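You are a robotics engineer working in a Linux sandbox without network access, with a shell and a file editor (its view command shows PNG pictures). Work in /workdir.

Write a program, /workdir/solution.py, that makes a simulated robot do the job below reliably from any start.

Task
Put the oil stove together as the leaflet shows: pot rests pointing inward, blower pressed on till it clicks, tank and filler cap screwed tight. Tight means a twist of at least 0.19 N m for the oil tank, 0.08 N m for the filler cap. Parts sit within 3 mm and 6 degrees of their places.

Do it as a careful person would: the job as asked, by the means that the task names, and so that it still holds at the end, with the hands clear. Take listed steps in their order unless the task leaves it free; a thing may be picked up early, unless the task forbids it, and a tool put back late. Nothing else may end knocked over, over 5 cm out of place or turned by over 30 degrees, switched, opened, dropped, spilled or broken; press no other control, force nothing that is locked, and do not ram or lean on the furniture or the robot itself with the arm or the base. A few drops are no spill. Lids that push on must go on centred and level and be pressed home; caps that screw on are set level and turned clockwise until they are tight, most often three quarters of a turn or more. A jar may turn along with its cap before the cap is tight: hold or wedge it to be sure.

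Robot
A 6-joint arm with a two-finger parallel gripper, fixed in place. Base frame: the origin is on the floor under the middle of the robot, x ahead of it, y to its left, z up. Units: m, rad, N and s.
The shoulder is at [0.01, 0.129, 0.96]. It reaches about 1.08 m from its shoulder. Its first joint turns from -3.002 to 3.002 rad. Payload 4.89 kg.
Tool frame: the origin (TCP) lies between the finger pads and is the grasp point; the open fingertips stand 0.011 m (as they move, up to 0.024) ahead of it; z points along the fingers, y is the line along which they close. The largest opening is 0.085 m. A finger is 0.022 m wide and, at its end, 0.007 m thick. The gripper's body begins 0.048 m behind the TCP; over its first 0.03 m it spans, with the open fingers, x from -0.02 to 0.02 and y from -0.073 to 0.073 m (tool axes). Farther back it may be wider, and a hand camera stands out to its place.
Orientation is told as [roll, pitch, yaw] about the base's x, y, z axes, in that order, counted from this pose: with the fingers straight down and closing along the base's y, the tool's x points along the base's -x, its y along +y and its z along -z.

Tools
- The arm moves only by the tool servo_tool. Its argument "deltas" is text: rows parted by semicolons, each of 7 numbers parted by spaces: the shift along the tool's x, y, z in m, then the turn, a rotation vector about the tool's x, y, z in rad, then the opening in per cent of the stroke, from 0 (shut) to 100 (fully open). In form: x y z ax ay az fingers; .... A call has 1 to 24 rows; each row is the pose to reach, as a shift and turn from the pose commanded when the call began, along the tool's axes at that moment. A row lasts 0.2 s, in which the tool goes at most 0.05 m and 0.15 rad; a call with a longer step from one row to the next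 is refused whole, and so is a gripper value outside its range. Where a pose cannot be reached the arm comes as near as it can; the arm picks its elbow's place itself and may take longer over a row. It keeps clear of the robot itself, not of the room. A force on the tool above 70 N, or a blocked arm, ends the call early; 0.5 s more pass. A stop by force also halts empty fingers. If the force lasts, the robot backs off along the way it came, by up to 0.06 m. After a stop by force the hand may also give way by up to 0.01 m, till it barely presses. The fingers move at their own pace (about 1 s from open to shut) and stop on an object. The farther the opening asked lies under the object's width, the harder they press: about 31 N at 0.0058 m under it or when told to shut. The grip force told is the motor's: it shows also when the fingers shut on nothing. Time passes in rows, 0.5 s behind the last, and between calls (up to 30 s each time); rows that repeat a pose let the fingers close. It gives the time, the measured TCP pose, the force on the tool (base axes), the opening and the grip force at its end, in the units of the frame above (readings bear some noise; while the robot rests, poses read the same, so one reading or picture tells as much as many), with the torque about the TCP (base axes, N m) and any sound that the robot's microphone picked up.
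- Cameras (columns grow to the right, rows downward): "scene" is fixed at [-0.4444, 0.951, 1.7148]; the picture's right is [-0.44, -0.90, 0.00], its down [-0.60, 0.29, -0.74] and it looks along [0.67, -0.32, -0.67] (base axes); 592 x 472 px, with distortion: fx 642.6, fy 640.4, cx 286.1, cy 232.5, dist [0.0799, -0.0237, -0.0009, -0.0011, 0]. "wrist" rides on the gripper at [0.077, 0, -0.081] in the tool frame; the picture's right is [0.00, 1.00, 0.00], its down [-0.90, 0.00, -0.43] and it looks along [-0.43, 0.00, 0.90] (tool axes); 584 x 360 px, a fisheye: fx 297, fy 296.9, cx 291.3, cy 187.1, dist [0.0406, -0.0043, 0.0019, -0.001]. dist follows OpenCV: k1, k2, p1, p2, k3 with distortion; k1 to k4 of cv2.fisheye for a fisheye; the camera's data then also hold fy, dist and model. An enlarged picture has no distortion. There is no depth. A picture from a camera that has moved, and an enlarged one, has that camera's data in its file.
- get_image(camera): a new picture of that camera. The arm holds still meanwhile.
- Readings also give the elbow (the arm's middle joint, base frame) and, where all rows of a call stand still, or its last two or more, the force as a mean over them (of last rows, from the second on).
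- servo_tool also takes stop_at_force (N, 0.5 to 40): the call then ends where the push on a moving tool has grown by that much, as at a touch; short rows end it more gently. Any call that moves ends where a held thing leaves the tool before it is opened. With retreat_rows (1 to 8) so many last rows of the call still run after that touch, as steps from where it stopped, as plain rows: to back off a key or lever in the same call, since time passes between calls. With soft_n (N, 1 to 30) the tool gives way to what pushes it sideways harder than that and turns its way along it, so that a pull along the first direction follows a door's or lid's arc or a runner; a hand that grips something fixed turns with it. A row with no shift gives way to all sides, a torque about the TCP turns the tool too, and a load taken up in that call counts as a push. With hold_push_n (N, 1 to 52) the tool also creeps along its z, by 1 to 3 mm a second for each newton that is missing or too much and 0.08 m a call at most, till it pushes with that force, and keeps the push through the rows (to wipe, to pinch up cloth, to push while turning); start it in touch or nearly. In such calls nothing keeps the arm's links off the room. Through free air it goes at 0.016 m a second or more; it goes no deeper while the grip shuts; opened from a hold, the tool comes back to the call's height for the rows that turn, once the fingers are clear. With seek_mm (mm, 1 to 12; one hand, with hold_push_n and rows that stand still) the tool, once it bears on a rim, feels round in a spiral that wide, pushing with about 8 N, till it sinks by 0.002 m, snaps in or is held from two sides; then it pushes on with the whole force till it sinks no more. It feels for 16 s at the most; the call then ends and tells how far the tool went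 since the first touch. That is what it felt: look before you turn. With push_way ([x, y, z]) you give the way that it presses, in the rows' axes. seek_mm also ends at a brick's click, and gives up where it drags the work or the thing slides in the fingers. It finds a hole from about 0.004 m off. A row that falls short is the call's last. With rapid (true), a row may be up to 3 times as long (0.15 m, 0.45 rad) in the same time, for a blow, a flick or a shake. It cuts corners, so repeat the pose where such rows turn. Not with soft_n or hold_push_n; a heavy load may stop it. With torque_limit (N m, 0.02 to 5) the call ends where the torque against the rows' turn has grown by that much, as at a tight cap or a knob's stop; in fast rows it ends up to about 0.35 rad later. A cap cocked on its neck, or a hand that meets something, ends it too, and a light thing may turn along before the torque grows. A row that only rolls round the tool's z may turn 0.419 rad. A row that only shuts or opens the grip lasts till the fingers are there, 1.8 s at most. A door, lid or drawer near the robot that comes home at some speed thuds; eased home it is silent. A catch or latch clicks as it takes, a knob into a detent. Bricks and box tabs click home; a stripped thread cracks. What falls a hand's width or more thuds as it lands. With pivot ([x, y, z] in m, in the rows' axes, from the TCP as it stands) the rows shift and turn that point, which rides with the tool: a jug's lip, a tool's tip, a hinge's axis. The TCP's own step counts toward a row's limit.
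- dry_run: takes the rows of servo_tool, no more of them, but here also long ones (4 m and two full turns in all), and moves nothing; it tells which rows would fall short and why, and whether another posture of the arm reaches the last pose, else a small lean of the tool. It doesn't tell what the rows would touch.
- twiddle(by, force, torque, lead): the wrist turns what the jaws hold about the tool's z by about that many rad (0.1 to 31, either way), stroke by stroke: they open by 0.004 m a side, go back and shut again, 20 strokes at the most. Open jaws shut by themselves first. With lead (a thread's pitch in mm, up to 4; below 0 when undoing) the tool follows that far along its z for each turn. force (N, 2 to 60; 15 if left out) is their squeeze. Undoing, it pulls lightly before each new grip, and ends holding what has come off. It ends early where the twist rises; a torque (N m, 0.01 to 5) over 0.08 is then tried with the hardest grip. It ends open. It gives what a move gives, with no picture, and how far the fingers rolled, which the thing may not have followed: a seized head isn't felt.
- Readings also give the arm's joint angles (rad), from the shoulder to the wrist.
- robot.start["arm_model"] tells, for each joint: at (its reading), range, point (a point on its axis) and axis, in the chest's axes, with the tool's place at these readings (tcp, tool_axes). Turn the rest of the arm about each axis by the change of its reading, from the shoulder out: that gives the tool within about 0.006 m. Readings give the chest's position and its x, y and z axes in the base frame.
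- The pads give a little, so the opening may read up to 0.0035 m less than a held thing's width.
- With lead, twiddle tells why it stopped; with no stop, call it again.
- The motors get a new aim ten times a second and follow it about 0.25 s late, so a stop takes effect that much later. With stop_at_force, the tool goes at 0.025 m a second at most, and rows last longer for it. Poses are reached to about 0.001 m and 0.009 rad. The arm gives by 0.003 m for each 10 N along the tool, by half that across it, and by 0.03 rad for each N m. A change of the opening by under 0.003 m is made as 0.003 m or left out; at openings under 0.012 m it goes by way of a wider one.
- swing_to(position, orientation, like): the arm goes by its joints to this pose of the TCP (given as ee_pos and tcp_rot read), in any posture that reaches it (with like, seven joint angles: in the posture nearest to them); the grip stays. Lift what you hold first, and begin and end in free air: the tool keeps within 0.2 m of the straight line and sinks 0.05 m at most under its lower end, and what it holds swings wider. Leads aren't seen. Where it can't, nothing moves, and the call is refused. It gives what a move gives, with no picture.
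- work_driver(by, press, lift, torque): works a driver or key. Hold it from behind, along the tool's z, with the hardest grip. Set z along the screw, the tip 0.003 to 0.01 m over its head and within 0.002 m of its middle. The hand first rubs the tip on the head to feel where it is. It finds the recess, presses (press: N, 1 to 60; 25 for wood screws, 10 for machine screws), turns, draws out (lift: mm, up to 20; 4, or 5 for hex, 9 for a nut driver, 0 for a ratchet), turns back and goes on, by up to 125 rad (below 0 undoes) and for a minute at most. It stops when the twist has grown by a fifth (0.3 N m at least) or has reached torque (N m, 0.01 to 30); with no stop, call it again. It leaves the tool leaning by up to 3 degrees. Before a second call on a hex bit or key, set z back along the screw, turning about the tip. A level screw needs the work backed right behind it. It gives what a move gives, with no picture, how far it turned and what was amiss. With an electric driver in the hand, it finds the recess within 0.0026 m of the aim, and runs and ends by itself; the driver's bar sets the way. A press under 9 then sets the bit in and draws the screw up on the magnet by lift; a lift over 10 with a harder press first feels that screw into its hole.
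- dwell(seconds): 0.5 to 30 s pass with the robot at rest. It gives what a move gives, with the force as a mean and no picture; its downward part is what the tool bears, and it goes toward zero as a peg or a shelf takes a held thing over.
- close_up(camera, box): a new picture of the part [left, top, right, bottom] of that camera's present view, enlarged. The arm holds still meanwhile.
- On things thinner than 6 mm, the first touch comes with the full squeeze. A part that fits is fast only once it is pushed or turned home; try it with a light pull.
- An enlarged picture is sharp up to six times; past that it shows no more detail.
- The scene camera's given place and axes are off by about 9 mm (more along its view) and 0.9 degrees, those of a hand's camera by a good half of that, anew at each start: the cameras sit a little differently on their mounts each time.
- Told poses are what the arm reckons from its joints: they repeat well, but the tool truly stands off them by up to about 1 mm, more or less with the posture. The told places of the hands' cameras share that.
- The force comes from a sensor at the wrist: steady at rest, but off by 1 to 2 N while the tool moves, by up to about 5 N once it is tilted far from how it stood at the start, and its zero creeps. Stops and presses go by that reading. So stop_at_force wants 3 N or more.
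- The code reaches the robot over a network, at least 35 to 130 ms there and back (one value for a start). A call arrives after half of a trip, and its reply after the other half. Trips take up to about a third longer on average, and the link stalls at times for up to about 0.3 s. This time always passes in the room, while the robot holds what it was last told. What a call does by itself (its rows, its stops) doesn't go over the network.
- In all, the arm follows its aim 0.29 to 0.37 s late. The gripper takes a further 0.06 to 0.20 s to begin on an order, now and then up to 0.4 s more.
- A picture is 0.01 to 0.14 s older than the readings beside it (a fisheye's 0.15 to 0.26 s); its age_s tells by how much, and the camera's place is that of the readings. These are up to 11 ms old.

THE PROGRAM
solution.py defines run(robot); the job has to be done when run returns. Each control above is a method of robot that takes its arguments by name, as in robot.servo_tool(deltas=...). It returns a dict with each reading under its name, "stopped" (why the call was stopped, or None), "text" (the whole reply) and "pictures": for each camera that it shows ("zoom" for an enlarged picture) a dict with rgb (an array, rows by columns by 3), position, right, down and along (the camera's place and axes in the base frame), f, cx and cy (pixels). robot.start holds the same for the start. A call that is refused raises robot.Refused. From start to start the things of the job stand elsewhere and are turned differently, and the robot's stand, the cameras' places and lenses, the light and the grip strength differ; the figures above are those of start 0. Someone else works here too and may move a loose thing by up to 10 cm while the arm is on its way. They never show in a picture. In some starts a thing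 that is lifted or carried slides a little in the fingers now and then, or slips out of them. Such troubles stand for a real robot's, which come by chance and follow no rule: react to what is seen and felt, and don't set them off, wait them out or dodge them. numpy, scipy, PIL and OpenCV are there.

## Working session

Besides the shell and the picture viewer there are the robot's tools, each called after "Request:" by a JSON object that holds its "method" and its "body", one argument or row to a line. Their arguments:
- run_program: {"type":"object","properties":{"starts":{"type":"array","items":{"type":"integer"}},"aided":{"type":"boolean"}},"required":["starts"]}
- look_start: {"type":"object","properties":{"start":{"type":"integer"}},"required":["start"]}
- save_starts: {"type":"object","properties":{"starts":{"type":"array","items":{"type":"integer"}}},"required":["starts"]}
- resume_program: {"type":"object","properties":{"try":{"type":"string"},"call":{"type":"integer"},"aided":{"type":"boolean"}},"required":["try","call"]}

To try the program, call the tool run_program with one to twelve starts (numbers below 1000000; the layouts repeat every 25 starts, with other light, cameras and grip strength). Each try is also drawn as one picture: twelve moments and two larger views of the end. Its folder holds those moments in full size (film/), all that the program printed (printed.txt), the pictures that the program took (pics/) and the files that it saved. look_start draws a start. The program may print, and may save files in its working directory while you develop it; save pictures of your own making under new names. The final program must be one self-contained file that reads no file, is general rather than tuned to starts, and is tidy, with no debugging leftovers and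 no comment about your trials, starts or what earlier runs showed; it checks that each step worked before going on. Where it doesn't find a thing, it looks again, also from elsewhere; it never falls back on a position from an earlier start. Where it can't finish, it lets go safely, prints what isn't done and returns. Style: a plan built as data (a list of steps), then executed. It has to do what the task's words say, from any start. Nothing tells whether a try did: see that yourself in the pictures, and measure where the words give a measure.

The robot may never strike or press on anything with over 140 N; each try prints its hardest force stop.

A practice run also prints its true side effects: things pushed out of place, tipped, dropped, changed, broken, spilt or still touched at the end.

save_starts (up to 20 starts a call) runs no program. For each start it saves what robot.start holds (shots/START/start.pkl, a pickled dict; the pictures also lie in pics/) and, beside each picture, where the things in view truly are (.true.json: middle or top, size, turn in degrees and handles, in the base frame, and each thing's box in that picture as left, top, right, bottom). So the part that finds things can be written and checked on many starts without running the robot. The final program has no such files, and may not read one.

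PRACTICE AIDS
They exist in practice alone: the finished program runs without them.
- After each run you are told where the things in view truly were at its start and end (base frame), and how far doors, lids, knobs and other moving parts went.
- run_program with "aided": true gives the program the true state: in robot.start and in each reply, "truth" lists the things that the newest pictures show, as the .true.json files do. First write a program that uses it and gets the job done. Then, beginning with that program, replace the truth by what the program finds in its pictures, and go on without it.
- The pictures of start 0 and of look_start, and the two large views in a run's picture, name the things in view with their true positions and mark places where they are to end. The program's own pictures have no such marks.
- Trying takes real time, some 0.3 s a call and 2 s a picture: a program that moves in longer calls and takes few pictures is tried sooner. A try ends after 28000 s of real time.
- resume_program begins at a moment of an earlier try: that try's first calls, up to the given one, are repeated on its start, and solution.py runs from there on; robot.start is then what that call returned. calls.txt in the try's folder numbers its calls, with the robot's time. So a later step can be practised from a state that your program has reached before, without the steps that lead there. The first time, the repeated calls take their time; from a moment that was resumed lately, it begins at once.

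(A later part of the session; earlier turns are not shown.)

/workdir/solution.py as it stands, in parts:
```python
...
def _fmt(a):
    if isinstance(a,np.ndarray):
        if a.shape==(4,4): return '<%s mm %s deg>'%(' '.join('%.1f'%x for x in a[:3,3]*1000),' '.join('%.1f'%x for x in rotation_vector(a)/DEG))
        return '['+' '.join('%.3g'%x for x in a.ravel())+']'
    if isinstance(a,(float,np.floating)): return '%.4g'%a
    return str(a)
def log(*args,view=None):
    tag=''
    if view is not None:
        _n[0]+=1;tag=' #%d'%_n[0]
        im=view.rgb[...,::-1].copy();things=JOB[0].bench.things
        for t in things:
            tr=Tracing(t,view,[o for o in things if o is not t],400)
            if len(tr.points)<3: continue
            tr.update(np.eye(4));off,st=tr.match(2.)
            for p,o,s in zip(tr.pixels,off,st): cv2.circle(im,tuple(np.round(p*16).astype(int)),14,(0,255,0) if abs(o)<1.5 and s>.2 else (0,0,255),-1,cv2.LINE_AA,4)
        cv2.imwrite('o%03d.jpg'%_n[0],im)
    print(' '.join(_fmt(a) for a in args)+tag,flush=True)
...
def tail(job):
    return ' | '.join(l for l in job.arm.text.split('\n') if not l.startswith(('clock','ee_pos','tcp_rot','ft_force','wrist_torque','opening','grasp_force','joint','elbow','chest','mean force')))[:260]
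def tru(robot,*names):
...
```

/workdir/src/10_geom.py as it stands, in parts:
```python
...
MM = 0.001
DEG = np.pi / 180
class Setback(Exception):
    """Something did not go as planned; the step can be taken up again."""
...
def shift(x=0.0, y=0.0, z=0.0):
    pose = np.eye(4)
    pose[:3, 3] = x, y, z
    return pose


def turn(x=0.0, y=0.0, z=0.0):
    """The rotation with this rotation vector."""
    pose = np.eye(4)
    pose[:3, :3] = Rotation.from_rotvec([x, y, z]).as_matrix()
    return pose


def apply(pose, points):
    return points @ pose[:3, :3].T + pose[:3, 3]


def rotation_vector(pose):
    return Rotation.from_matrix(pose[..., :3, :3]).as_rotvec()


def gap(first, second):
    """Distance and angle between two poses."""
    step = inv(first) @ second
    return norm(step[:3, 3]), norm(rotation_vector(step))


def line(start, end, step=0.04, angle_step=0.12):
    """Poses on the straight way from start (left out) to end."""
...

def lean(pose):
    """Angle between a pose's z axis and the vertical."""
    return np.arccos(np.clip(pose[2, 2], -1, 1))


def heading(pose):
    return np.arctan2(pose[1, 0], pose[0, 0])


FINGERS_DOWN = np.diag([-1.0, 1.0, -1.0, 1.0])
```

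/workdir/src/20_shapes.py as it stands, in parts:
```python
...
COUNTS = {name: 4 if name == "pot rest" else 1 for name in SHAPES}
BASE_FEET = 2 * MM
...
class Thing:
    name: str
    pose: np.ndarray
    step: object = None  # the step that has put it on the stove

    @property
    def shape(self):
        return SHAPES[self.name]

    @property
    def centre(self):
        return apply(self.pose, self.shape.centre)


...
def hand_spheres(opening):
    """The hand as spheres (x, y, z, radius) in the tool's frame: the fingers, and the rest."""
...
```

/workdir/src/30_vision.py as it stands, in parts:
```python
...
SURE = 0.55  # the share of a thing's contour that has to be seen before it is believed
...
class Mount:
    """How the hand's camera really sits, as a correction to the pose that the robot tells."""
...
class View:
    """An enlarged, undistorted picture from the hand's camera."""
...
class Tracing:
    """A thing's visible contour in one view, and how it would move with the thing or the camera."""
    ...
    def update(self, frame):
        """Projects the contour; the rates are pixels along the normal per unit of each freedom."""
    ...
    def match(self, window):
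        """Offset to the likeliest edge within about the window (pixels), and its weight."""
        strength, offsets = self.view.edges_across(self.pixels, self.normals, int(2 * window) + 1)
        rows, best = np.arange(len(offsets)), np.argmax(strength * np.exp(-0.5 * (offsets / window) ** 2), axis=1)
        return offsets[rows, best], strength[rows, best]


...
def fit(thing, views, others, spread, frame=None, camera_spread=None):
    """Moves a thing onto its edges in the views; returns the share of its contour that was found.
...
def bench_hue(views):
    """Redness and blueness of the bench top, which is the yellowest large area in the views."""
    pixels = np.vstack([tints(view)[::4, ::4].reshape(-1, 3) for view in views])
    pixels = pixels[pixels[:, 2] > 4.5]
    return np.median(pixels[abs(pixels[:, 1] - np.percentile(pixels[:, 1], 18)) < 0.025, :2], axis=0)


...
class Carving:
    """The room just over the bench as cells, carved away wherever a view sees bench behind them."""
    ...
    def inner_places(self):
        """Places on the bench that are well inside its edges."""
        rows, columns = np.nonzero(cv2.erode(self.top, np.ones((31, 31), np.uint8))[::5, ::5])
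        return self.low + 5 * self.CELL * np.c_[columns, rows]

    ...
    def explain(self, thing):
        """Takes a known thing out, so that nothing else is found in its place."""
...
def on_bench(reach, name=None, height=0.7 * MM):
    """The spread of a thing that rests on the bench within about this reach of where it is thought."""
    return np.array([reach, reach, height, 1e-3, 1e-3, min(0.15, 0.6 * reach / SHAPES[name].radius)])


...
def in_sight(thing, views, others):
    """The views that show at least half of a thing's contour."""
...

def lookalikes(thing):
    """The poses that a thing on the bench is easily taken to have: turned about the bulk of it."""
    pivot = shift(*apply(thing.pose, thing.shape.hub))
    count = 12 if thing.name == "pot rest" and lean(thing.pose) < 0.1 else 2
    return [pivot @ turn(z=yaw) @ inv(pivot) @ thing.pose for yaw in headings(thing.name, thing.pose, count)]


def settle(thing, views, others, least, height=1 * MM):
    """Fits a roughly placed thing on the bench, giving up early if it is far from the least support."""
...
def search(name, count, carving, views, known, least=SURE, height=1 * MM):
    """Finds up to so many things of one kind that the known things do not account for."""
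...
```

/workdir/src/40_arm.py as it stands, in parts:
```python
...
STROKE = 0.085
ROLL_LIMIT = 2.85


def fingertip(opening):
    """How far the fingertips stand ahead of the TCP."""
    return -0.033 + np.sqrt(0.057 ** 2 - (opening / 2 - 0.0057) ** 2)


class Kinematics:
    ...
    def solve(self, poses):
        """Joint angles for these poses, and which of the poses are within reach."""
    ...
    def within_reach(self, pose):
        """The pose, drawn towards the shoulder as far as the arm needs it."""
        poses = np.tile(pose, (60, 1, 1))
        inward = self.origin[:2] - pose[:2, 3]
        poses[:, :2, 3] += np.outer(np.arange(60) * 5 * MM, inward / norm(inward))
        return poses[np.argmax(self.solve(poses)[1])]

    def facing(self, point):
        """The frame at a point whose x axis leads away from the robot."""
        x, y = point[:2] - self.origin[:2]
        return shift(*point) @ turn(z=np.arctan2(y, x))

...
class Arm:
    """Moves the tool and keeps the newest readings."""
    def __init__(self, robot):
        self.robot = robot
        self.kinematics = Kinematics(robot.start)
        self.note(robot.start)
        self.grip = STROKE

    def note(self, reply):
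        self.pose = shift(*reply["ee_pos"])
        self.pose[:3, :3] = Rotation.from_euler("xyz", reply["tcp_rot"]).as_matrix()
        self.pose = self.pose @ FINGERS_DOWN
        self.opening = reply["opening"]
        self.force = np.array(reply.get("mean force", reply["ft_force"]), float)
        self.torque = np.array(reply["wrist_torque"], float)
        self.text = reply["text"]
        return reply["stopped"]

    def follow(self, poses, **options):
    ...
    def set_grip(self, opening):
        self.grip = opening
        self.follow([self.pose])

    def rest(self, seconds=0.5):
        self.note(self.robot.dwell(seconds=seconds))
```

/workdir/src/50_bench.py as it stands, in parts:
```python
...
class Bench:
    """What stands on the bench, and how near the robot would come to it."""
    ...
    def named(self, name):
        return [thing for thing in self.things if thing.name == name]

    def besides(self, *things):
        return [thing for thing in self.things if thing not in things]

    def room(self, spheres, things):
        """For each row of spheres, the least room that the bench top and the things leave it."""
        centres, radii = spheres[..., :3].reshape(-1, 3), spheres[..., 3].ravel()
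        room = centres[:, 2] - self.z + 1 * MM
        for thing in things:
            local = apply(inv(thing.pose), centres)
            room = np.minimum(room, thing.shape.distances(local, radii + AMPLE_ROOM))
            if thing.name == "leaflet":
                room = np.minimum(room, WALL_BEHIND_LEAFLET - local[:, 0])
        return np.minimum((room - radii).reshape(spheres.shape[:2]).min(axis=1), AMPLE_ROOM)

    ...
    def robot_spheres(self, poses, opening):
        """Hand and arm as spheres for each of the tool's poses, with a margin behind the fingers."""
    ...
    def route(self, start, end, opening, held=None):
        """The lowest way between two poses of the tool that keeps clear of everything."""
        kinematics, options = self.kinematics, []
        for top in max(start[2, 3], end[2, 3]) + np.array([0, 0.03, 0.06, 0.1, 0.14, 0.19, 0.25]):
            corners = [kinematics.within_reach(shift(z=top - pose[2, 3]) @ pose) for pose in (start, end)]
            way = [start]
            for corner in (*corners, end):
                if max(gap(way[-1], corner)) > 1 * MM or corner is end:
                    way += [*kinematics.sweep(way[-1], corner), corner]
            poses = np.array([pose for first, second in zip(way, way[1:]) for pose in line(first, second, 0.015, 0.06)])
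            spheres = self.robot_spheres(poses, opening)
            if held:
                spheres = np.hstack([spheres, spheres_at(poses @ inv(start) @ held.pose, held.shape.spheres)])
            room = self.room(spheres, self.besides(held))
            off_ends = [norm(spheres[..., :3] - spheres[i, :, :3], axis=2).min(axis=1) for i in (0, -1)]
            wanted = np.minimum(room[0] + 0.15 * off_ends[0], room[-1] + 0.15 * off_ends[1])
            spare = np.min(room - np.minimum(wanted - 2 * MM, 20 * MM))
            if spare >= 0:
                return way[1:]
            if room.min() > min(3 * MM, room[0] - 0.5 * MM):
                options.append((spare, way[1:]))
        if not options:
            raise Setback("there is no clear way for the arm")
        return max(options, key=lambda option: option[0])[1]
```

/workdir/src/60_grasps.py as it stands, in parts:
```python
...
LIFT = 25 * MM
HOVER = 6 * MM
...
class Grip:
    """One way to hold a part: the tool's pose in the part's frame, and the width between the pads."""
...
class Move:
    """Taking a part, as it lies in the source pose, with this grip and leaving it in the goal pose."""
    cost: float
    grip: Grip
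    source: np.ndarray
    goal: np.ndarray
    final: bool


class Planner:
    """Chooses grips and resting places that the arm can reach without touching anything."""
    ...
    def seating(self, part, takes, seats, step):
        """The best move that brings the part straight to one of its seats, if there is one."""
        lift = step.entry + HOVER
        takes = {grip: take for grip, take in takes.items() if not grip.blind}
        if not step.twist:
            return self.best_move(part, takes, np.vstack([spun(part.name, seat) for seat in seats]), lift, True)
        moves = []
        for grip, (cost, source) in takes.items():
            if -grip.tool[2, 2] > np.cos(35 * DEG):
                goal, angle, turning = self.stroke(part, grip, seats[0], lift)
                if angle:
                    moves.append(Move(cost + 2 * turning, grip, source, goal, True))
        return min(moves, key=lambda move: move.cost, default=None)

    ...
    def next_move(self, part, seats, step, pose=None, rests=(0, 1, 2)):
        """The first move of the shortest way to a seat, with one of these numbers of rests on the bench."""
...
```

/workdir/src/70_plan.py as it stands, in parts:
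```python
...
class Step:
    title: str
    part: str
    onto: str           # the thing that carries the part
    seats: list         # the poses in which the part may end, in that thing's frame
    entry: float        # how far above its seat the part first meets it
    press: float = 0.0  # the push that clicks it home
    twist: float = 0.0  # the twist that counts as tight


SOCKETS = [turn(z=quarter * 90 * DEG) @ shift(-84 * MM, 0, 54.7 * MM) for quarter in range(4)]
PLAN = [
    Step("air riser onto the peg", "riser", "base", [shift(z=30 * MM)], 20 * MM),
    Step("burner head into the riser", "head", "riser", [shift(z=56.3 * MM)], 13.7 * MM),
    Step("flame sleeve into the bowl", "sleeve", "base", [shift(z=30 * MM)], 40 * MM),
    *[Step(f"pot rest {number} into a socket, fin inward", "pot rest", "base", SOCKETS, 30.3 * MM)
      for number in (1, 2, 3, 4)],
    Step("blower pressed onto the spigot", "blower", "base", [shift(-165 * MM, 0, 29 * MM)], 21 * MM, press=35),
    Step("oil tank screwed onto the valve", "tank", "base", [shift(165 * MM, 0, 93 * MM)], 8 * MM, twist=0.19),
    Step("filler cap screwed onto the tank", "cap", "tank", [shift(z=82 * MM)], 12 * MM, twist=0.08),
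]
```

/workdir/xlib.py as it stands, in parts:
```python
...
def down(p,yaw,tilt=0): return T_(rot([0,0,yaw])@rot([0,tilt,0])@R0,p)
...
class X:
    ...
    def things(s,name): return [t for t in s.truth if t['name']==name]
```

```bash
cd /workdir && cp -r src src_old && rm src/80_job.py && cat > src/80_hand.py <<'EOF'


# ---------------------------------------------------------------------------------------- hand

def about_vertical(point, angle):
    """The motion that turns things about the vertical through a point."""
    return shift(*point) @ turn(z=angle) @ shift(*-point)


class Hand:
    """Moves the tool about the bench, with or without a part in its fingers."""

    def __init__(self, arm, bench):
        self.arm, self.bench = arm, bench
        self.held = None     # the part in the fingers
        self.grip = None     # the way in which it was taken
        self.in_hand = None  # its pose in the tool's frame

    def holding(self, pose):
        """The tool's pose when the held part has this one."""
        return pose @ inv(self.in_hand)

    def follow(self, poses, **options):
        stopped = self.arm.follow(poses, **options)
        if self.held:
            self.held.pose = self.arm.pose @ self.in_hand
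            if "left the tool" in (stopped or "") or self.arm.opening < self.grip.width - 5 * MM:
                part, self.held = self.held, None
                self.bench.things.remove(part)
                log("lost", part.pose, stopped, self.arm.opening, self.arm.heard)
                raise Setback(f"the {part.name} slipped out of the fingers")
        return stopped

    def travel(self, goal):
        """Takes the tool to a pose in free air, around everything; more slowly when it carries a part."""
        if not self.bench.kinematics.solve(goal)[1][0]:
            raise Setback("a pose is out of reach")
        way = self.bench.route(self.arm.pose, goal, self.arm.grip, self.held)
        if self.held:
            way = resample([self.arm.pose, *way], 0.025, 0.12)
        stopped = self.follow(way)
        if stopped or gap(self.arm.pose, goal)[0] > 8 * MM:
            raise Setback(f"the arm was held up on its way ({stopped})")

    def glide(self, goal):
        """A short straight move in free air."""
        stopped = self.follow(line(self.arm.pose, goal, 0.015, 0.06) + [goal])
        if stopped:
            raise Setback(f"the arm was held up ({stopped})")

    def creep(self, goal, force, step=2 * MM):
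        """A slow straight move that ends at a touch; returns whether it did."""
        return bool(self.follow(line(self.arm.pose, goal, step), stop_at_force=force))

    def push(self, poses, force, **options):
        """Goes through the poses while pushing straight down."""
        return self.follow(poses, hold_push_n=force, push_way=(-self.arm.pose[2, :3]).tolist(), **options)

    def withdraw(self):
        """Draws the open fingers back and up from where they are."""
        for back, up in (0.03, 0), (0, 0.08):
            goal = self.bench.kinematics.within_reach(shift(z=up) @ self.arm.pose @ shift(z=-back))
            self.follow(line(self.arm.pose, goal, 0.015))

    def take(self, part, grip):
        """Goes on to a part from the stand-off and shuts the fingers on it."""
        self.glide(part.pose @ grip.tool @ shift(z=-grip.back))
        if self.creep(part.pose @ grip.tool, 6, 5 * MM):
            raise Setback(f"the fingers met something on the way to the {part.name}")
        self.held, self.grip, self.in_hand = part, grip, inv(grip.tool)
        self.shut()

    def shut(self):
        self.arm.grip = max(self.grip.width - 10 * MM, 0)
        self.follow([self.arm.pose])
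        log("gripped", self.arm.opening, self.grip.width)
        if abs(self.arm.opening - self.grip.width) > 3 * MM:
            raise Setback(f"the {self.release().name} does not lie right between the fingers")

    def open(self):
        part, self.held = self.held, None
        self.arm.set_grip(self.grip.opening)
        return part

    def release(self):
        part = self.open()
        self.glide(self.arm.pose @ shift(z=-self.grip.back))
        return part

    def pull_holds(self, hanging):
        """Tries with a light pull whether the held part is fast; hanging is the force as it hangs free."""
        height = self.arm.pose[2, 3]
        for _ in range(12):
            rise = np.clip((self.arm.force[2] - hanging + 6) * ARM_GIVE / 2, 1 * MM, 3 * MM)
            self.follow([shift(z=rise) @ self.arm.pose] * 3)
            log("pull", self.arm.force[2] - hanging, self.arm.pose[2, 3] - height)
            if self.arm.pose[2, 3] > height + 4 * MM:
                break
            if self.arm.force[2] < hanging - 5:
                return True
        return False

    def wring(self, angle, twist):
        """One clockwise stroke about the held part's axis under a light push, or until it meets this twist."""
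        count = int(angle / 0.125) + 1
        poses = [about_vertical(self.held.pose[:3, 3], -angle * (index + 1) / count) @ self.arm.pose
                 for index in range(count)]
        stopped = self.push(poses + poses[-1:], 4, torque_limit=twist)
        log("wring", angle, self.held.pose, self.arm.force, self.arm.torque, stopped, self.arm.heard)
        return stopped

    def twist_on(self, part):
        """The wrist's reading of the twist about a part's axis."""
        lever = self.arm.pose[:3, 3] - part.pose[:3, 3]
        return self.arm.torque[2] + np.cross(lever, self.arm.force)[2]

    def press_on(self, part, force):
        """Presses on the top of a part with the shut fingertips."""
        fingers = hand_spheres(0.0)[0]
        tips = apply(self.arm.pose, fingers[:, :3] * [1, 0, 1])
        top = apply(part.pose, np.array([0, 0, part.shape.corners[:, 2].max()]))
        touch = shift(*top - tips[np.argmin(tips[:, 2])] + [0, 0, fingers[0, 3]]) @ self.arm.pose
        self.withdraw()
        self.arm.set_grip(0.0)
        self.travel(shift(z=LIFT) @ touch)
        if self.creep(shift(z=-5 * MM) @ touch, 5):
            self.push([self.arm.pose] * 8, force)
        self.glide(shift(z=LIFT) @ touch)
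EOF
cat > src/85_eyes.py <<'EOF'


# ---------------------------------------------------------------------------------------- eyes

WIDE, NEAR = [110, 0, 474, 250], [146, 90, 438, 270]  # the parts of the camera's view that are enlarged

# Ways of looking at a point, as (spin, outward lean, sideways lean) of the tool in degrees.
ALL_ROUND = [(0, 25, 0), (90, 5, 22), (140, 15, -20), (0, -8, 0), (-90, 5, -22), (-140, 15, 20)]
FOUR_SIDES = [(0, 10, 0), (70, 10, 20), (0, -12, 0), (-70, 10, -20)]


class Eyes:
    """Keeps what is known about the bench up to date, with the hand's camera."""

    def __init__(self, robot, hand):
        self.robot, self.hand, self.arm, self.bench = robot, hand, hand.arm, hand.bench
        self.kinematics, self.mount, self.hue = hand.bench.kinematics, Mount(), None
        scene = robot.start["pictures"]["scene"]
        eye, along = np.array(scene["position"]), np.array(scene["along"])
        self.ahead = heading(self.kinematics.facing(eye + along * (self.bench.z - eye[2]) / along[2]))

    def look(self, box=NEAR):
        picture = self.robot.close_up(camera="wrist", box=box)["pictures"]["zoom"]
        return View(picture, self.mount, self.arm.pose, round(self.arm.opening, 3))

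    def survey(self, span):
        """Views of the bench from well above it, over so many degrees to either side."""
        views = []
        for index, degrees in enumerate(range(-span, span + 1, 10)):
            out, tilt = (0.58, 0) if index % 2 else (0.76, 10 * DEG)
            self.hand.travel(shift(*self.kinematics.origin[:2]) @ turn(z=self.ahead + degrees * DEG)
                             @ shift(out, 0, self.bench.z + 0.36) @ turn(y=-tilt) @ FINGERS_DOWN)
            views.append(self.look(WIDE))
        return views

    def circle(self, point, distance, angles):
        """Views of a point from around it."""
        views = []
        for spin, outward, aside in np.array(angles) * DEG:
            pose = self.kinematics.facing(point) @ turn(x=aside, y=-outward) @ turn(z=spin) @ FINGERS_DOWN
            pose = self.kinematics.within_reach(pose @ shift(z=-distance))
            room = self.bench.room(self.bench.robot_spheres(pose, self.arm.grip), self.bench.things)[0]
            if room > 15 * MM and self.kinematics.solve(pose)[1][0]:
                self.hand.travel(pose)
                views.append(self.look(WIDE))
        return views

    def calibrate(self, base, views):
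        """Finds how the camera really sits by fitting the base to views from many sides."""
        for reach in 5 * MM, 3 * MM:
            fit(base, views, self.bench.besides(base), on_bench(reach, "base", 4 * MM),
                camera_spread=[4 * MM] * 3 + [0.008] * 3)

    def get_bearings(self, span):
        """Finds the base, calibrates the camera on it, and finds everything else."""
        bench, self.mount = self.bench, Mount()
        views = self.survey(span)
        self.hue = bench_hue(views)
        carving = Carving(views, self.hue, bench.z)
        bench.inner, bench.things = carving.inner_places(), search("base", 1, carving, views, [], 0.2, 4 * MM)
        if not bench.things:
            raise Setback("the base is not to be seen")
        base = bench.things[0]
        self.calibrate(base, views)
        bench.things += search("leaflet", 1, carving, views, [base], 0.4, 3 * MM)
        near = self.circle(base.centre, 0.17, ALL_ROUND)
        self.calibrate(base, views + near)
        self.confirm(base, near)
        self.calibrate(base, views + near)
        supports = [support_of(base, [view], []) for view in near]
        log("calibrated", np.array(supports), base.pose, self.mount.correction)
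        if min(supports, default=0) < 0.4:
            raise Setback("the base does not look the same from all sides")
        bench.z, bench.things = base.pose[2, 3] - BASE_FEET, [base]
        self.take_stock(views + near)
        for leaflet in bench.named("leaflet"):
            self.ahead = heading(leaflet.pose)
        if self.missing():
            self.take_stock(self.survey(55))

    def missing(self):
        return [name for name, count in COUNTS.items() if len(self.bench.named(name)) < count]

    def take_stock(self, views):
        """Checks the loose things against these views, and searches the views for the missing ones."""
        bench = self.bench
        for thing in [thing for thing in bench.things if not thing.step]:
            showing = in_sight(thing, views, bench.besides(thing))
            if showing and support_of(thing, showing, bench.besides(thing)) < 0.45:
                log("gone", thing.name, view=showing[0])
                if thing.name == "base":
                    self.find_stove(thing, views)
                else:
                    bench.things.remove(thing)
        if self.missing():
            carving = Carving(views, self.hue, bench.z)
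            for thing in bench.things:
                carving.explain(thing)
            for name in self.missing():
                found = search(name, COUNTS[name] - len(bench.named(name)), carving, views, bench.things)
                bench.things += found
                log("found", name, *[thing.pose for thing in found])
        log("missing", self.missing(), view=views[0])

    def find_stove(self, base, views):
        """Searches for a base that has been moved, with all that is on it."""
        for found in search("base", 1, Carving(views, self.hue, self.bench.z), views, [], 0.35):
            self.bench.move_stove(base, found.pose)

    def look_for_things(self, point):
        """Looks around a point for what has changed, and over the whole bench if something is missing."""
        views = self.circle(np.array([*point[:2], self.bench.z]), 0.26, FOUR_SIDES)
        if views:
            self.take_stock(views)
        if self.missing() or not views:
            self.take_stock(self.survey(55))

    def confirm(self, thing, views):
        """Fits a thing on the bench, the other way round if that suits it better; returns the support."""
        rated = []
        for order, pose in enumerate(lookalikes(thing, 4)):
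            seen = Thing(thing.name, pose)
            support = settle(seen, views, self.bench.besides(thing), SURE, 0.4 * MM)
            rated.append((support - 0.04 * (order > 0), support, seen.pose))
        log("confirm", thing.name, np.array([entry[1] for entry in rated]))
        _, support, thing.pose = max(rated, key=lambda entry: entry[0])
        return support

    def see_loose(self, part):
        """Looks closely at a part that stands on the bench or loosely on its seat."""
        view, before = self.look(), part.pose
        support = self.confirm(part, [view])
        log("loose", support, inv(before) @ part.pose, view=view)
        if support < 0.5:
            self.bench.things.remove(part)
        if support < 0.5 or gap(before, part.pose)[1] > 20 * DEG:
            raise Setback(f"the {part.name} is not as it was")

    def see_held(self, view):
        """Fits the part in the fingers: as it was, unless it has clearly slid."""
        hand = self.hand
        pads, rated = self.arm.pose @ shift(z=fingertip(hand.grip.width) - 12 * MM), []
        for slide, swing, doubt in (0.4, 0.004, 0), (2.5, 0.05, 0.05), (7, 0.16, 0.1), (12, 0.35, 0.2):
            seen = Thing(hand.held.name, hand.held.pose)
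            spread = [slide * MM, 0.4 * MM, slide * MM, 0.005, 0.01 * swing if hand.grip.blind else swing, 0.005]
            support = fit(seen, [view], [], spread, pads)
            rated.append((support - doubt, support, seen.pose))
        before = hand.held.pose
        _, support, hand.held.pose = max(rated, key=lambda entry: entry[0])
        log("held", np.array([r[1] for r in rated]), inv(pads) @ hand.held.pose @ inv(before) @ pads, view=view)
        hand.in_hand = inv(self.arm.pose) @ hand.held.pose
        if support < 0.35:
            raise Setback(f"the {hand.held.name} is not in the fingers as it should be")

    def see_carrier(self, carrier, view):
        """Fits the thing that is to carry the held part, as far as the view shows it."""
        others, seen = self.bench.besides(carrier), Thing(carrier.name, carrier.pose)
        support = fit(seen, [view], others, on_bench(1 * MM, carrier.name, 0.5 * MM))
        shown = len(Tracing(seen, view, others, 500).points)
        log("carrier", support, shown, inv(carrier.pose) @ seen.pose, view=view)
        if shown > 150 and support < 0.22:
            raise Setback(f"the {carrier.name} is not where it was")
        if support > 0.3:
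            self.bench.move_stove(carrier, seen.pose)

    def see_seated(self, part, seat, views):
        """Fits a part that should be on this seat; returns whether it is."""
        others, rated = self.bench.besides(part), []
        for reach, doubt in (0.7 * MM, 0), (4 * MM, 0.08):
            seen = Thing(part.name, seat)
            support = fit(seen, views, others, [reach] * 3 + [12 * reach] * 3)
            rated.append((support - doubt, support, seen.pose))
        _, support, part.pose = max(rated, key=lambda entry: entry[0])
        log("seated", part.name, np.array([r[1] for r in rated]), inv(seat) @ part.pose, view=views[0])
        return support > 0.4 and norm(part.centre - apply(seat, part.shape.centre)) < 2.8 * MM and lean(part.pose) < 0.09
EOF
cat > src/90_job.py <<'EOF'


# ----------------------------------------------------------------------------------------- job

TRIES = 8
MOST_TURNS = 6


class Job:
    """Carries out the steps of the plan."""

    def __init__(self, robot):
        self.arm = Arm(robot)
        self.bench = Bench(self.arm.kinematics)
        self.planner = Planner(self.bench)
        self.hand = Hand(self.arm, self.bench)
        self.eyes = Eyes(robot, self.hand)
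        self.troubles = (Setback, robot.Refused)
        self.source = None   # where the held part was taken from
        self.hanging = 0.0   # the upward force on the tool while that part hangs free over its seat

    def done(self, step):
        return any(thing.step is step for thing in self.bench.things)

    def free_seats(self, step):
        carriers = [thing for thing in self.bench.named(step.onto) if thing.step or thing.name == "base"]
        taken = [thing.pose[:3, 3] for thing in self.bench.named(step.part) if thing.step]
        seats = [carrier.pose @ seat for carrier in carriers for seat in step.seats]
        return [seat for seat in seats if all(norm(seat[:3, 3] - place) > 0.01 for place in taken)]

    def seat_under(self, part, step):
        """The seat that a part has entered, if any."""
        for seat in self.free_seats(step):
            x, y, z = part.pose[:3, 3] - seat[:3, 3]
            if np.hypot(x, y) < 4 * MM and -5 * MM < z < step.entry - 2 * MM and lean(part.pose) < 8 * DEG:
                return seat
        return None

    # Single actions

    def grasp(self, part, move):
        part.pose, self.source, self.arm.grip = move.source, move.source, move.grip.opening
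        self.hand.travel(part.pose @ move.grip.tool @ shift(z=-move.grip.back))
        self.eyes.see_loose(part)
        self.hand.take(part, move.grip)

    def lift(self):
        if self.hand.creep(shift(z=LIFT) @ self.arm.pose, 14, 5 * MM):
            raise Setback(f"the {self.hand.release().name} is caught on something")
        self.eyes.see_held(self.eyes.look())

    def lower(self, goal):
        """Sets the held part down where it is just over the goal, and lets go of it."""
        self.hand.creep(self.hand.holding(shift(z=4 * MM) @ goal), 6, 4 * MM)
        self.hand.creep(self.hand.holding(shift(z=-4 * MM) @ goal), 4, 0.8 * MM)
        log("put down", self.hand.held.pose[2, 3] - goal[2, 3], self.arm.force)
        self.hand.held.pose = goal
        return self.hand.release()

    def relocate(self, part, move):
        """Sets a part down elsewhere on the bench, or in another way."""
        self.grasp(part, move)
        self.lift()
        self.hand.travel(self.hand.holding(shift(z=LIFT) @ move.goal))
        self.eyes.see_held(self.eyes.look())
        self.hand.glide(self.hand.holding(shift(z=LIFT) @ move.goal))
        self.eyes.see_loose(self.lower(move.goal))

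    def line_up(self, step, seat):
        """Holds the part just over its seat (given in its carrier's frame) by sight; returns the seat's pose."""
        hand, carrier, hover = self.hand, self.bench.named(step.onto)[0], shift(z=step.entry + HOVER)
        hand.travel(hand.holding(hover @ carrier.pose @ seat))
        for _ in range(3):
            view = self.eyes.look()
            self.eyes.see_held(view)
            self.eyes.see_carrier(carrier, view)
            distance, angle = gap(self.arm.pose, hand.holding(hover @ carrier.pose @ seat))
            hand.glide(hand.holding(hover @ carrier.pose @ seat))
            if distance < 1 * MM and angle < 0.015:
                break
        self.arm.rest()
        self.hanging = self.arm.force[2]
        return carrier.pose @ seat

    def insert(self, step, goal):
        """Lowers the held part onto its seat, feeling round for it if need be; returns whether it went in."""
        hand = self.hand
        deep_enough = goal[2, 3] + step.thread + (2 if step.twist else 5) * MM
        hand.creep(hand.holding(shift(z=-4 * MM) @ goal), 6, 1.5 * MM)
        log("inserted", inv(goal) @ hand.held.pose, self.arm.force)
        if hand.held.pose[2, 3] > deep_enough:
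            hand.push([self.arm.pose] * 2, 10, seek_mm=3)
            log("sought", inv(goal) @ hand.held.pose, self.arm.force, tail(self))
        return hand.held.pose[2, 3] < deep_enough + 1 * MM

    def press(self, step):
        """Presses the held part home: in the fingers, and then from above if they cannot hold against it."""
        hand, self.arm.heard = self.hand, ""
        for force in np.array([0.4, 0.55, 0.7]) * step.press:
            if "snap" not in self.arm.heard:
                hand.push([self.arm.pose] * 6, force)
                log("press", force, hand.held.pose, self.arm.force, self.arm.heard)
        fast = hand.pull_holds(self.hanging)
        if not fast:
            hand.creep(shift(z=-10 * MM) @ self.arm.pose, 5, 1 * MM)
        part = hand.release()
        if not fast:
            self.arm.heard = ""
            hand.press_on(part, step.press)
            if "snap" not in self.arm.heard:
                raise Setback(f"the {part.name} has not clicked")

    def screw(self, step, goal, angle):
        """Turns the held part clockwise, in strokes of this angle from the goal pose on, until it is tight."""
        hand, part = self.hand, self.hand.held
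        first = self.arm.pose
        for count in range(int(MOST_TURNS * 2 * np.pi / angle) + 1):
            hand.wring(angle, 1.6 * step.twist)
            height, loaded = self.arm.pose[2, 3], hand.twist_on(part)
            if count == 0 and loaded < step.twist and not hand.pull_holds(self.hanging):
                raise Setback(f"the thread of the {part.name} has not taken")
            hand.open()
            twist = loaded - hand.twist_on(part)
            log("twist", twist)
            if twist > 1.5 * step.twist + 0.04:
                hand.glide(self.arm.pose @ shift(z=-hand.grip.back))
                return
            back = (heading(first @ hand.in_hand) - heading(self.arm.pose @ hand.in_hand) + 0.2) % (2 * np.pi) - 0.2
            again = shift(z=height - first[2, 3]) @ first
            hand.follow([about_vertical(goal[:3, 3], -left) @ again
                         for left in np.linspace(back, 0, int(back / 0.13) + 2)] + [again])
            hand.held = part
            hand.shut()
        raise Setback(f"the {part.name} does not get tight")

    # Steps

    def choose(self, step):
        """The part for a step, and the next move for it; parts that can go straight to a seat come first."""
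        parts = sorted((part for part in self.bench.named(step.part) if not part.step),
                       key=lambda part: (self.seat_under(part, step) is None, norm(part.centre[:2])))
        seats = self.free_seats(step)
        if not parts or not seats:
            raise Setback(f"the {step.onto if parts else step.part} is not to be seen")
        for rests, part in itertools.product((0, 1, 2), parts):
            under = self.seat_under(part, step)
            if move := self.planner.next_move(part, seats if under is None else [under], step, rests=(rests,)):
                if under is not None and move.final:
                    move.source = shift(z=part.pose[2, 3] - under[2, 3]) @ move.goal
                log("move", move.final, move.source, move.grip.tool, move.goal)
                return part, move
        raise Setback(f"the arm cannot get at the {step.part}")

    def attempt(self, step):
        part, move = self.choose(step)
        for _ in range(3):
            if not move.final:
                self.relocate(part, move)
                part, move = self.choose(step)
        if not move.final:
            raise Setback(f"the {part.name} cannot be taken in a way that suits its seat")
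        self.grasp(part, move)
        goal = move.goal
        if self.seat_under(part, step) is None:
            self.lift()
            seat = inv(self.bench.named(step.onto)[0].pose) @ goal
            for _ in range(3):
                goal = self.line_up(step, seat)
                if self.insert(step, goal):
                    break
                self.hand.glide(self.hand.holding(shift(z=step.entry + HOVER) @ goal))
            else:
                raise Setback(f"the {part.name} does not go onto its seat")
        elif not step.twist:
            self.insert(step, goal)
        if step.press:
            self.press(step)
        elif step.twist:
            self.screw(step, goal, move.stroke)
        else:
            self.hand.release()
        if not (self.eyes.see_seated(part, goal, [self.eyes.look()])
                or self.eyes.see_seated(part, goal, self.eyes.circle(part.centre, 0.16, FOUR_SIDES))):
            raise Setback(f"the {part.name} does not sit right")
        part.step, part.seat = step, inv(self.bench.named(step.onto)[0].pose) @ goal

    def let_go(self, step):
        """Leaves a held part on its seat or where it came from, and draws the hand back."""
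        hand = self.hand
        if hand.held and self.seat_under(hand.held, step) is not None:
            hand.release()
        elif hand.held:
            hand.travel(hand.holding(shift(z=LIFT) @ self.source))
            self.lower(self.source)
        hand.withdraw()
        self.arm.set_grip(STROKE)

    def persist(self, title, action, remedy):
        """Tries an action until it works, with the remedy after each setback; returns whether it did."""
        for number in range(TRIES):
            try:
                if number:
                    remedy()
                action(number)
                return True
            except self.troubles as trouble:
                print(f"{title}: {trouble}")
        return False

    def do(self, step):
        def recover():
            point = self.arm.pose[:3, 3]
            self.let_go(step)
            self.eyes.look_for_things(point)

        return self.persist(step.title, lambda number: self.attempt(step), recover)

    def begin(self):
        return self.persist("first look", lambda number: self.eyes.get_bearings(55 if number else 40),
                            self.hand.withdraw)
EOF
python - <<'EOF'
def sub(p,a,b):
    s=open(p).read();assert a in s,(p,a);open(p,'w').write(s.replace(a,b,1))
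sub('src/10_geom.py','''def lean(pose):''','''def resample(poses, step, angle_step):
    """The way through these poses (the first left out) in steps no longer than this."""
    return [pose for start, end in zip(poses, poses[1:]) for pose in line(start, end, step, angle_step)]


def lean(pose):''')
sub('src/50_bench.py','''np.array([pose for first, second in zip(way, way[1:]) for pose in line(first, second, 0.015, 0.06)])''','''np.array(resample(way, 0.015, 0.06))''')
sub('src/50_bench.py','''    def room(self''','''    def move_stove(self, carrier, pose):
        """Gives a carrier a new pose; if it is the base, all that is on the stove goes with it."""
        motion = pose @ inv(carrier.pose)
        for thing in self.things:
            if thing is carrier or (carrier.name == "base" and thing.step):
                thing.pose = motion @ thing.pose

    def room(self''')
sub('src/20_shapes.py','''    step: object = None  # the step that has put it on the stove
''','''    step: object = None      # the step that has put it on the stove
    seat: np.ndarray = None  # its place there, in the frame of the thing that carries it
''')
sub('src/30_vision.py','''def lookalikes(thing):''','''def support_of(thing, views, others):
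    """How well the views bear out that a thing is about where it is thought to be."""
    return fit(Thing(thing.name, thing.pose), views, others, on_bench(2 * MM, thing.name, 1 * MM))


def lookalikes(thing, fin_ways=12):''')
sub('src/30_vision.py','''count = 12 if thing.name''','''count = fin_ways if thing.name''')
sub('src/40_arm.py','''ROLL_LIMIT = 2.85
''','''ROLL_LIMIT = 2.85
ARM_GIVE = 0.3 * MM  # for each newton
''')
sub('src/40_arm.py','''        self.note(robot.start)
        self.grip = STROKE
''','''        self.grip, self.heard = STROKE, ""
        self.note(robot.start)
''')
sub('src/40_arm.py','''        self.text = reply["text"]
''','''        self.text = reply["text"]
        self.heard += "".join(row for row in reply["text"].splitlines() if row.startswith("heard"))
''')
sub('src/60_grasps.py','''    final: bool

''','''    final: bool          # the goal is its seat
    stroke: float = 0.0  # how far the grip can turn it there

''')
sub('src/60_grasps.py','''grip, source, goal, True))''','''grip, source, goal, True, angle))''')
sub('src/70_plan.py','''    twist: float = 0.0  # the twist that counts as tight
''','''    twist: float = 0.0  # the twist that counts as tight
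    thread: float = 0.0  # how far above its seat the thread takes
''')
sub('src/70_plan.py','twist=0.19)','twist=0.19, thread=4.5 * MM)')
sub('src/70_plan.py','twist=0.08)','twist=0.08, thread=6 * MM)')
EOF
cat > dev/log.py <<'EOF'


import pickle, time, sys
_n=[0];JOB=[None];_t0=time.time();_F=open('log.txt','w')
def _fmt(a):
    if isinstance(a,np.ndarray):
        if a.shape==(4,4): return '<%s mm %s deg>'%(' '.join('%.1f'%x for x in a[:3,3]*1000),' '.join('%.1f'%x for x in rotation_vector(a)/DEG))
        return '['+' '.join('%.3g'%x for x in a.ravel())+']'
    if isinstance(a,(float,np.floating)): return '%.4g'%a
    return str(a)
_print=print
def print(*a):
    _print(*a);_print('!!',*a,file=_F,flush=True)
def log(*args,view=None):
    tag=''
    if view is not None:
        _n[0]+=1;tag=' #%d'%_n[0]
        im=view.rgb[...,::-1].copy();things=JOB[0].bench.things
        for t in things:
            tr=Tracing(t,view,[o for o in things if o is not t],400)
            if len(tr.points)<3: continue
            tr.update(np.eye(4));off,st=tr.match(2.)
            for p,o,s in zip(tr.pixels,off,st): cv2.circle(im,tuple(np.round(p*16).astype(int)),14,(0,255,0) if abs(o)<1.5 and s>.2 else (0,0,255),-1,cv2.LINE_AA,4)
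        cv2.imwrite('o%03d.jpg'%_n[0],im)
    _print(' '.join(_fmt(a) for a in args)+tag,file=_F,flush=True)
def save(job,name):
    h=job.hand;g=h.grip
    pickle.dump(dict(things=[(t.name,t.pose,PLAN.index(t.step) if t.step else None,t.seat) for t in job.bench.things],z=job.bench.z,inner=job.bench.inner,hue=job.eyes.hue,ahead=job.eyes.ahead,mount=job.eyes.mount.correction,held=job.bench.things.index(h.held) if h.held else None,in_hand=h.in_hand,grip=g and (g.tool,g.width,g.cost,g.back,g.blind),g=job.arm.grip,start={k:v for k,v in job.arm.robot.start.items()}),open(name,'wb'))
def restore(robot,name):
    S=pickle.load(open(name,'rb'));robot.start=S['start'];job=Job(robot);JOB[0]=job
    job.bench.things=[Thing(t[0],t[1],None if t[2] is None else PLAN[t[2]],*t[3:]) for t in S['things']]
    job.bench.z,job.bench.inner,job.eyes.hue,job.eyes.mount.correction=S['z'],S['inner'],S['hue'],S['mount']
    job.eyes.ahead=S.get('ahead',job.eyes.ahead)
    job.arm.grip=S['g'];job.arm.rest()
    if S['held'] is not None: h=job.hand;h.held=job.bench.things[S['held']];h.in_hand=S['in_hand'];h.grip=Grip(*S['grip'])
    return job
def tail(job):
    return ' | '.join(l for l in job.arm.text.split('\n') if not l.startswith(('clock','ee_pos','tcp_rot','ft_force','wrist_torque','opening','grasp_force','joint','elbow','chest','mean force')))[:260]
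def tru(robot,*names):
    r=robot.get_image(camera='scene')
    log('   truth',[(t['name'],t['centre'],t['yaw'],t['tilt']) for t in r.get('truth',[]) if any(n in t['name'] for n in names)])
def clock(job):
    return job.arm.text.split('clock')[1].split('\n')[0]
EOF
cat > dev/e5.py <<'EOF'

def run(robot):
    job=restore(robot,'/workdir/runs/015_start1/state0.pkl')
    for i in (7,8,9):
        log('==',PLAN[i].title,clock(job));save(job,'state%d.pkl'%i)
        print(job.do(PLAN[i]))
        tru(robot,PLAN[i].part)
EOF
./mk.sh dev/log.py dev/e5.py; sed -n 25,36p runs/015_start1/calls.txt
```

```text
25 54.6 s servo_tool
26 55.8 s servo_tool
27 55.9 s close_up
28 60.0 s servo_tool
29 60.1 s close_up
30 63.5 s servo_tool
31 63.6 s close_up
32 97.7 s servo_tool
33 97.8 s close_up
34 99.1 s servo_tool
35 102.6 s servo_tool
36 104.1 s servo_tool
```

Request:
{"method": "resume_program", "body": {
  "try": "015_start1",
  "call": 31,
  "aided": true
}}

```text
start 1: the program ran to its end; ended at 1079 s after 539 calls; force stops 0; side effects: none; picture: runs/022_start1/film.png
truly, at the start (base frame, m): stove base middle [0.609, 0.552, 0.791], turned -48.0 degrees; air riser middle [0.415, 0.491, 0.775], turned -145.0 degrees; brass burner head middle [0.509, 0.788, 0.753], turned -41.0 degrees; flame sleeve middle [0.43, 0.975, 0.794], turned 11.0 degrees; pot rest middle [0.943, 0.545, 0.795], turned 122.0 degrees; pot rest middle [0.871, 0.435, 0.795], turned 133.0 degrees; pot rest middle [0.864, 0.328, 0.795], turned -29.0 degrees; pot rest middle [0.637, 0.275, 0.795], turned 15.0 degrees; battery blower middle [0.348, 0.779, 0.767], turned 87.0 degrees; oil tank middle [0.254, 0.672, 0.768], turned -97.0 degrees; filler cap middle [0.587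, 0.325, 0.747], turned 113.0 degrees; pot rest block middle [0.773, 0.271, 0.758], turned 49.0 degrees
truly, at the end (base frame, m): stove base middle [0.615, 0.55, 0.791], turned -49.0 degrees; air riser middle [0.415, 0.491, 0.775], turned -145.0 degrees; brass burner head middle [0.509, 0.788, 0.753], turned -41.0 degrees; flame sleeve middle [0.43, 0.975, 0.794], turned 11.0 degrees; pot rest middle [0.943, 0.545, 0.795], turned 122.0 degrees; pot rest middle [0.871, 0.435, 0.795], turned 133.0 degrees; pot rest middle [0.864, 0.328, 0.795], turned -29.0 degrees; pot rest middle [0.637, 0.275, 0.795], turned 15.0 degrees; battery blower middle [0.506, 0.674, 0.813], turned -145.0 degrees; oil tank middle [0.724, 0.427, 0.882], turned 5.0 degrees; filler cap middle [0.587, 0.325, 0.747], turned 113.0 degrees
True
oil tank screwed onto the valve: the tank does not get tight
oil tank screwed onto the valve: the tank does not get tight
oil tank screwed onto the valve: the tank does not get tight
oil tank screwed onto the valve: the tank does not get tight
oil tank screwed onto the valve: the tank does not get tight
oil tank screwed onto the valve: the tank does not get tight
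oil tank screwed onto the valve: the tank does not get tight
oil tank screwed onto the valve: the tank is caught on something
False
filler cap screwed onto the tank: the tank is not to be seen
filler cap screwed onto the tank: the tank is not to be seen
filler cap screwed onto the tank: the tank is not to be seen
filler cap screwed onto the tank: the tank is not to be seen
filler cap screwed onto the tank: the tank is not to be seen
filler cap screwed onto the tank: the tank is not to be seen
filler cap screwed onto the tank: the tank is not to be seen
filler cap screwed onto the tank: the tank is not to be seen
False
```

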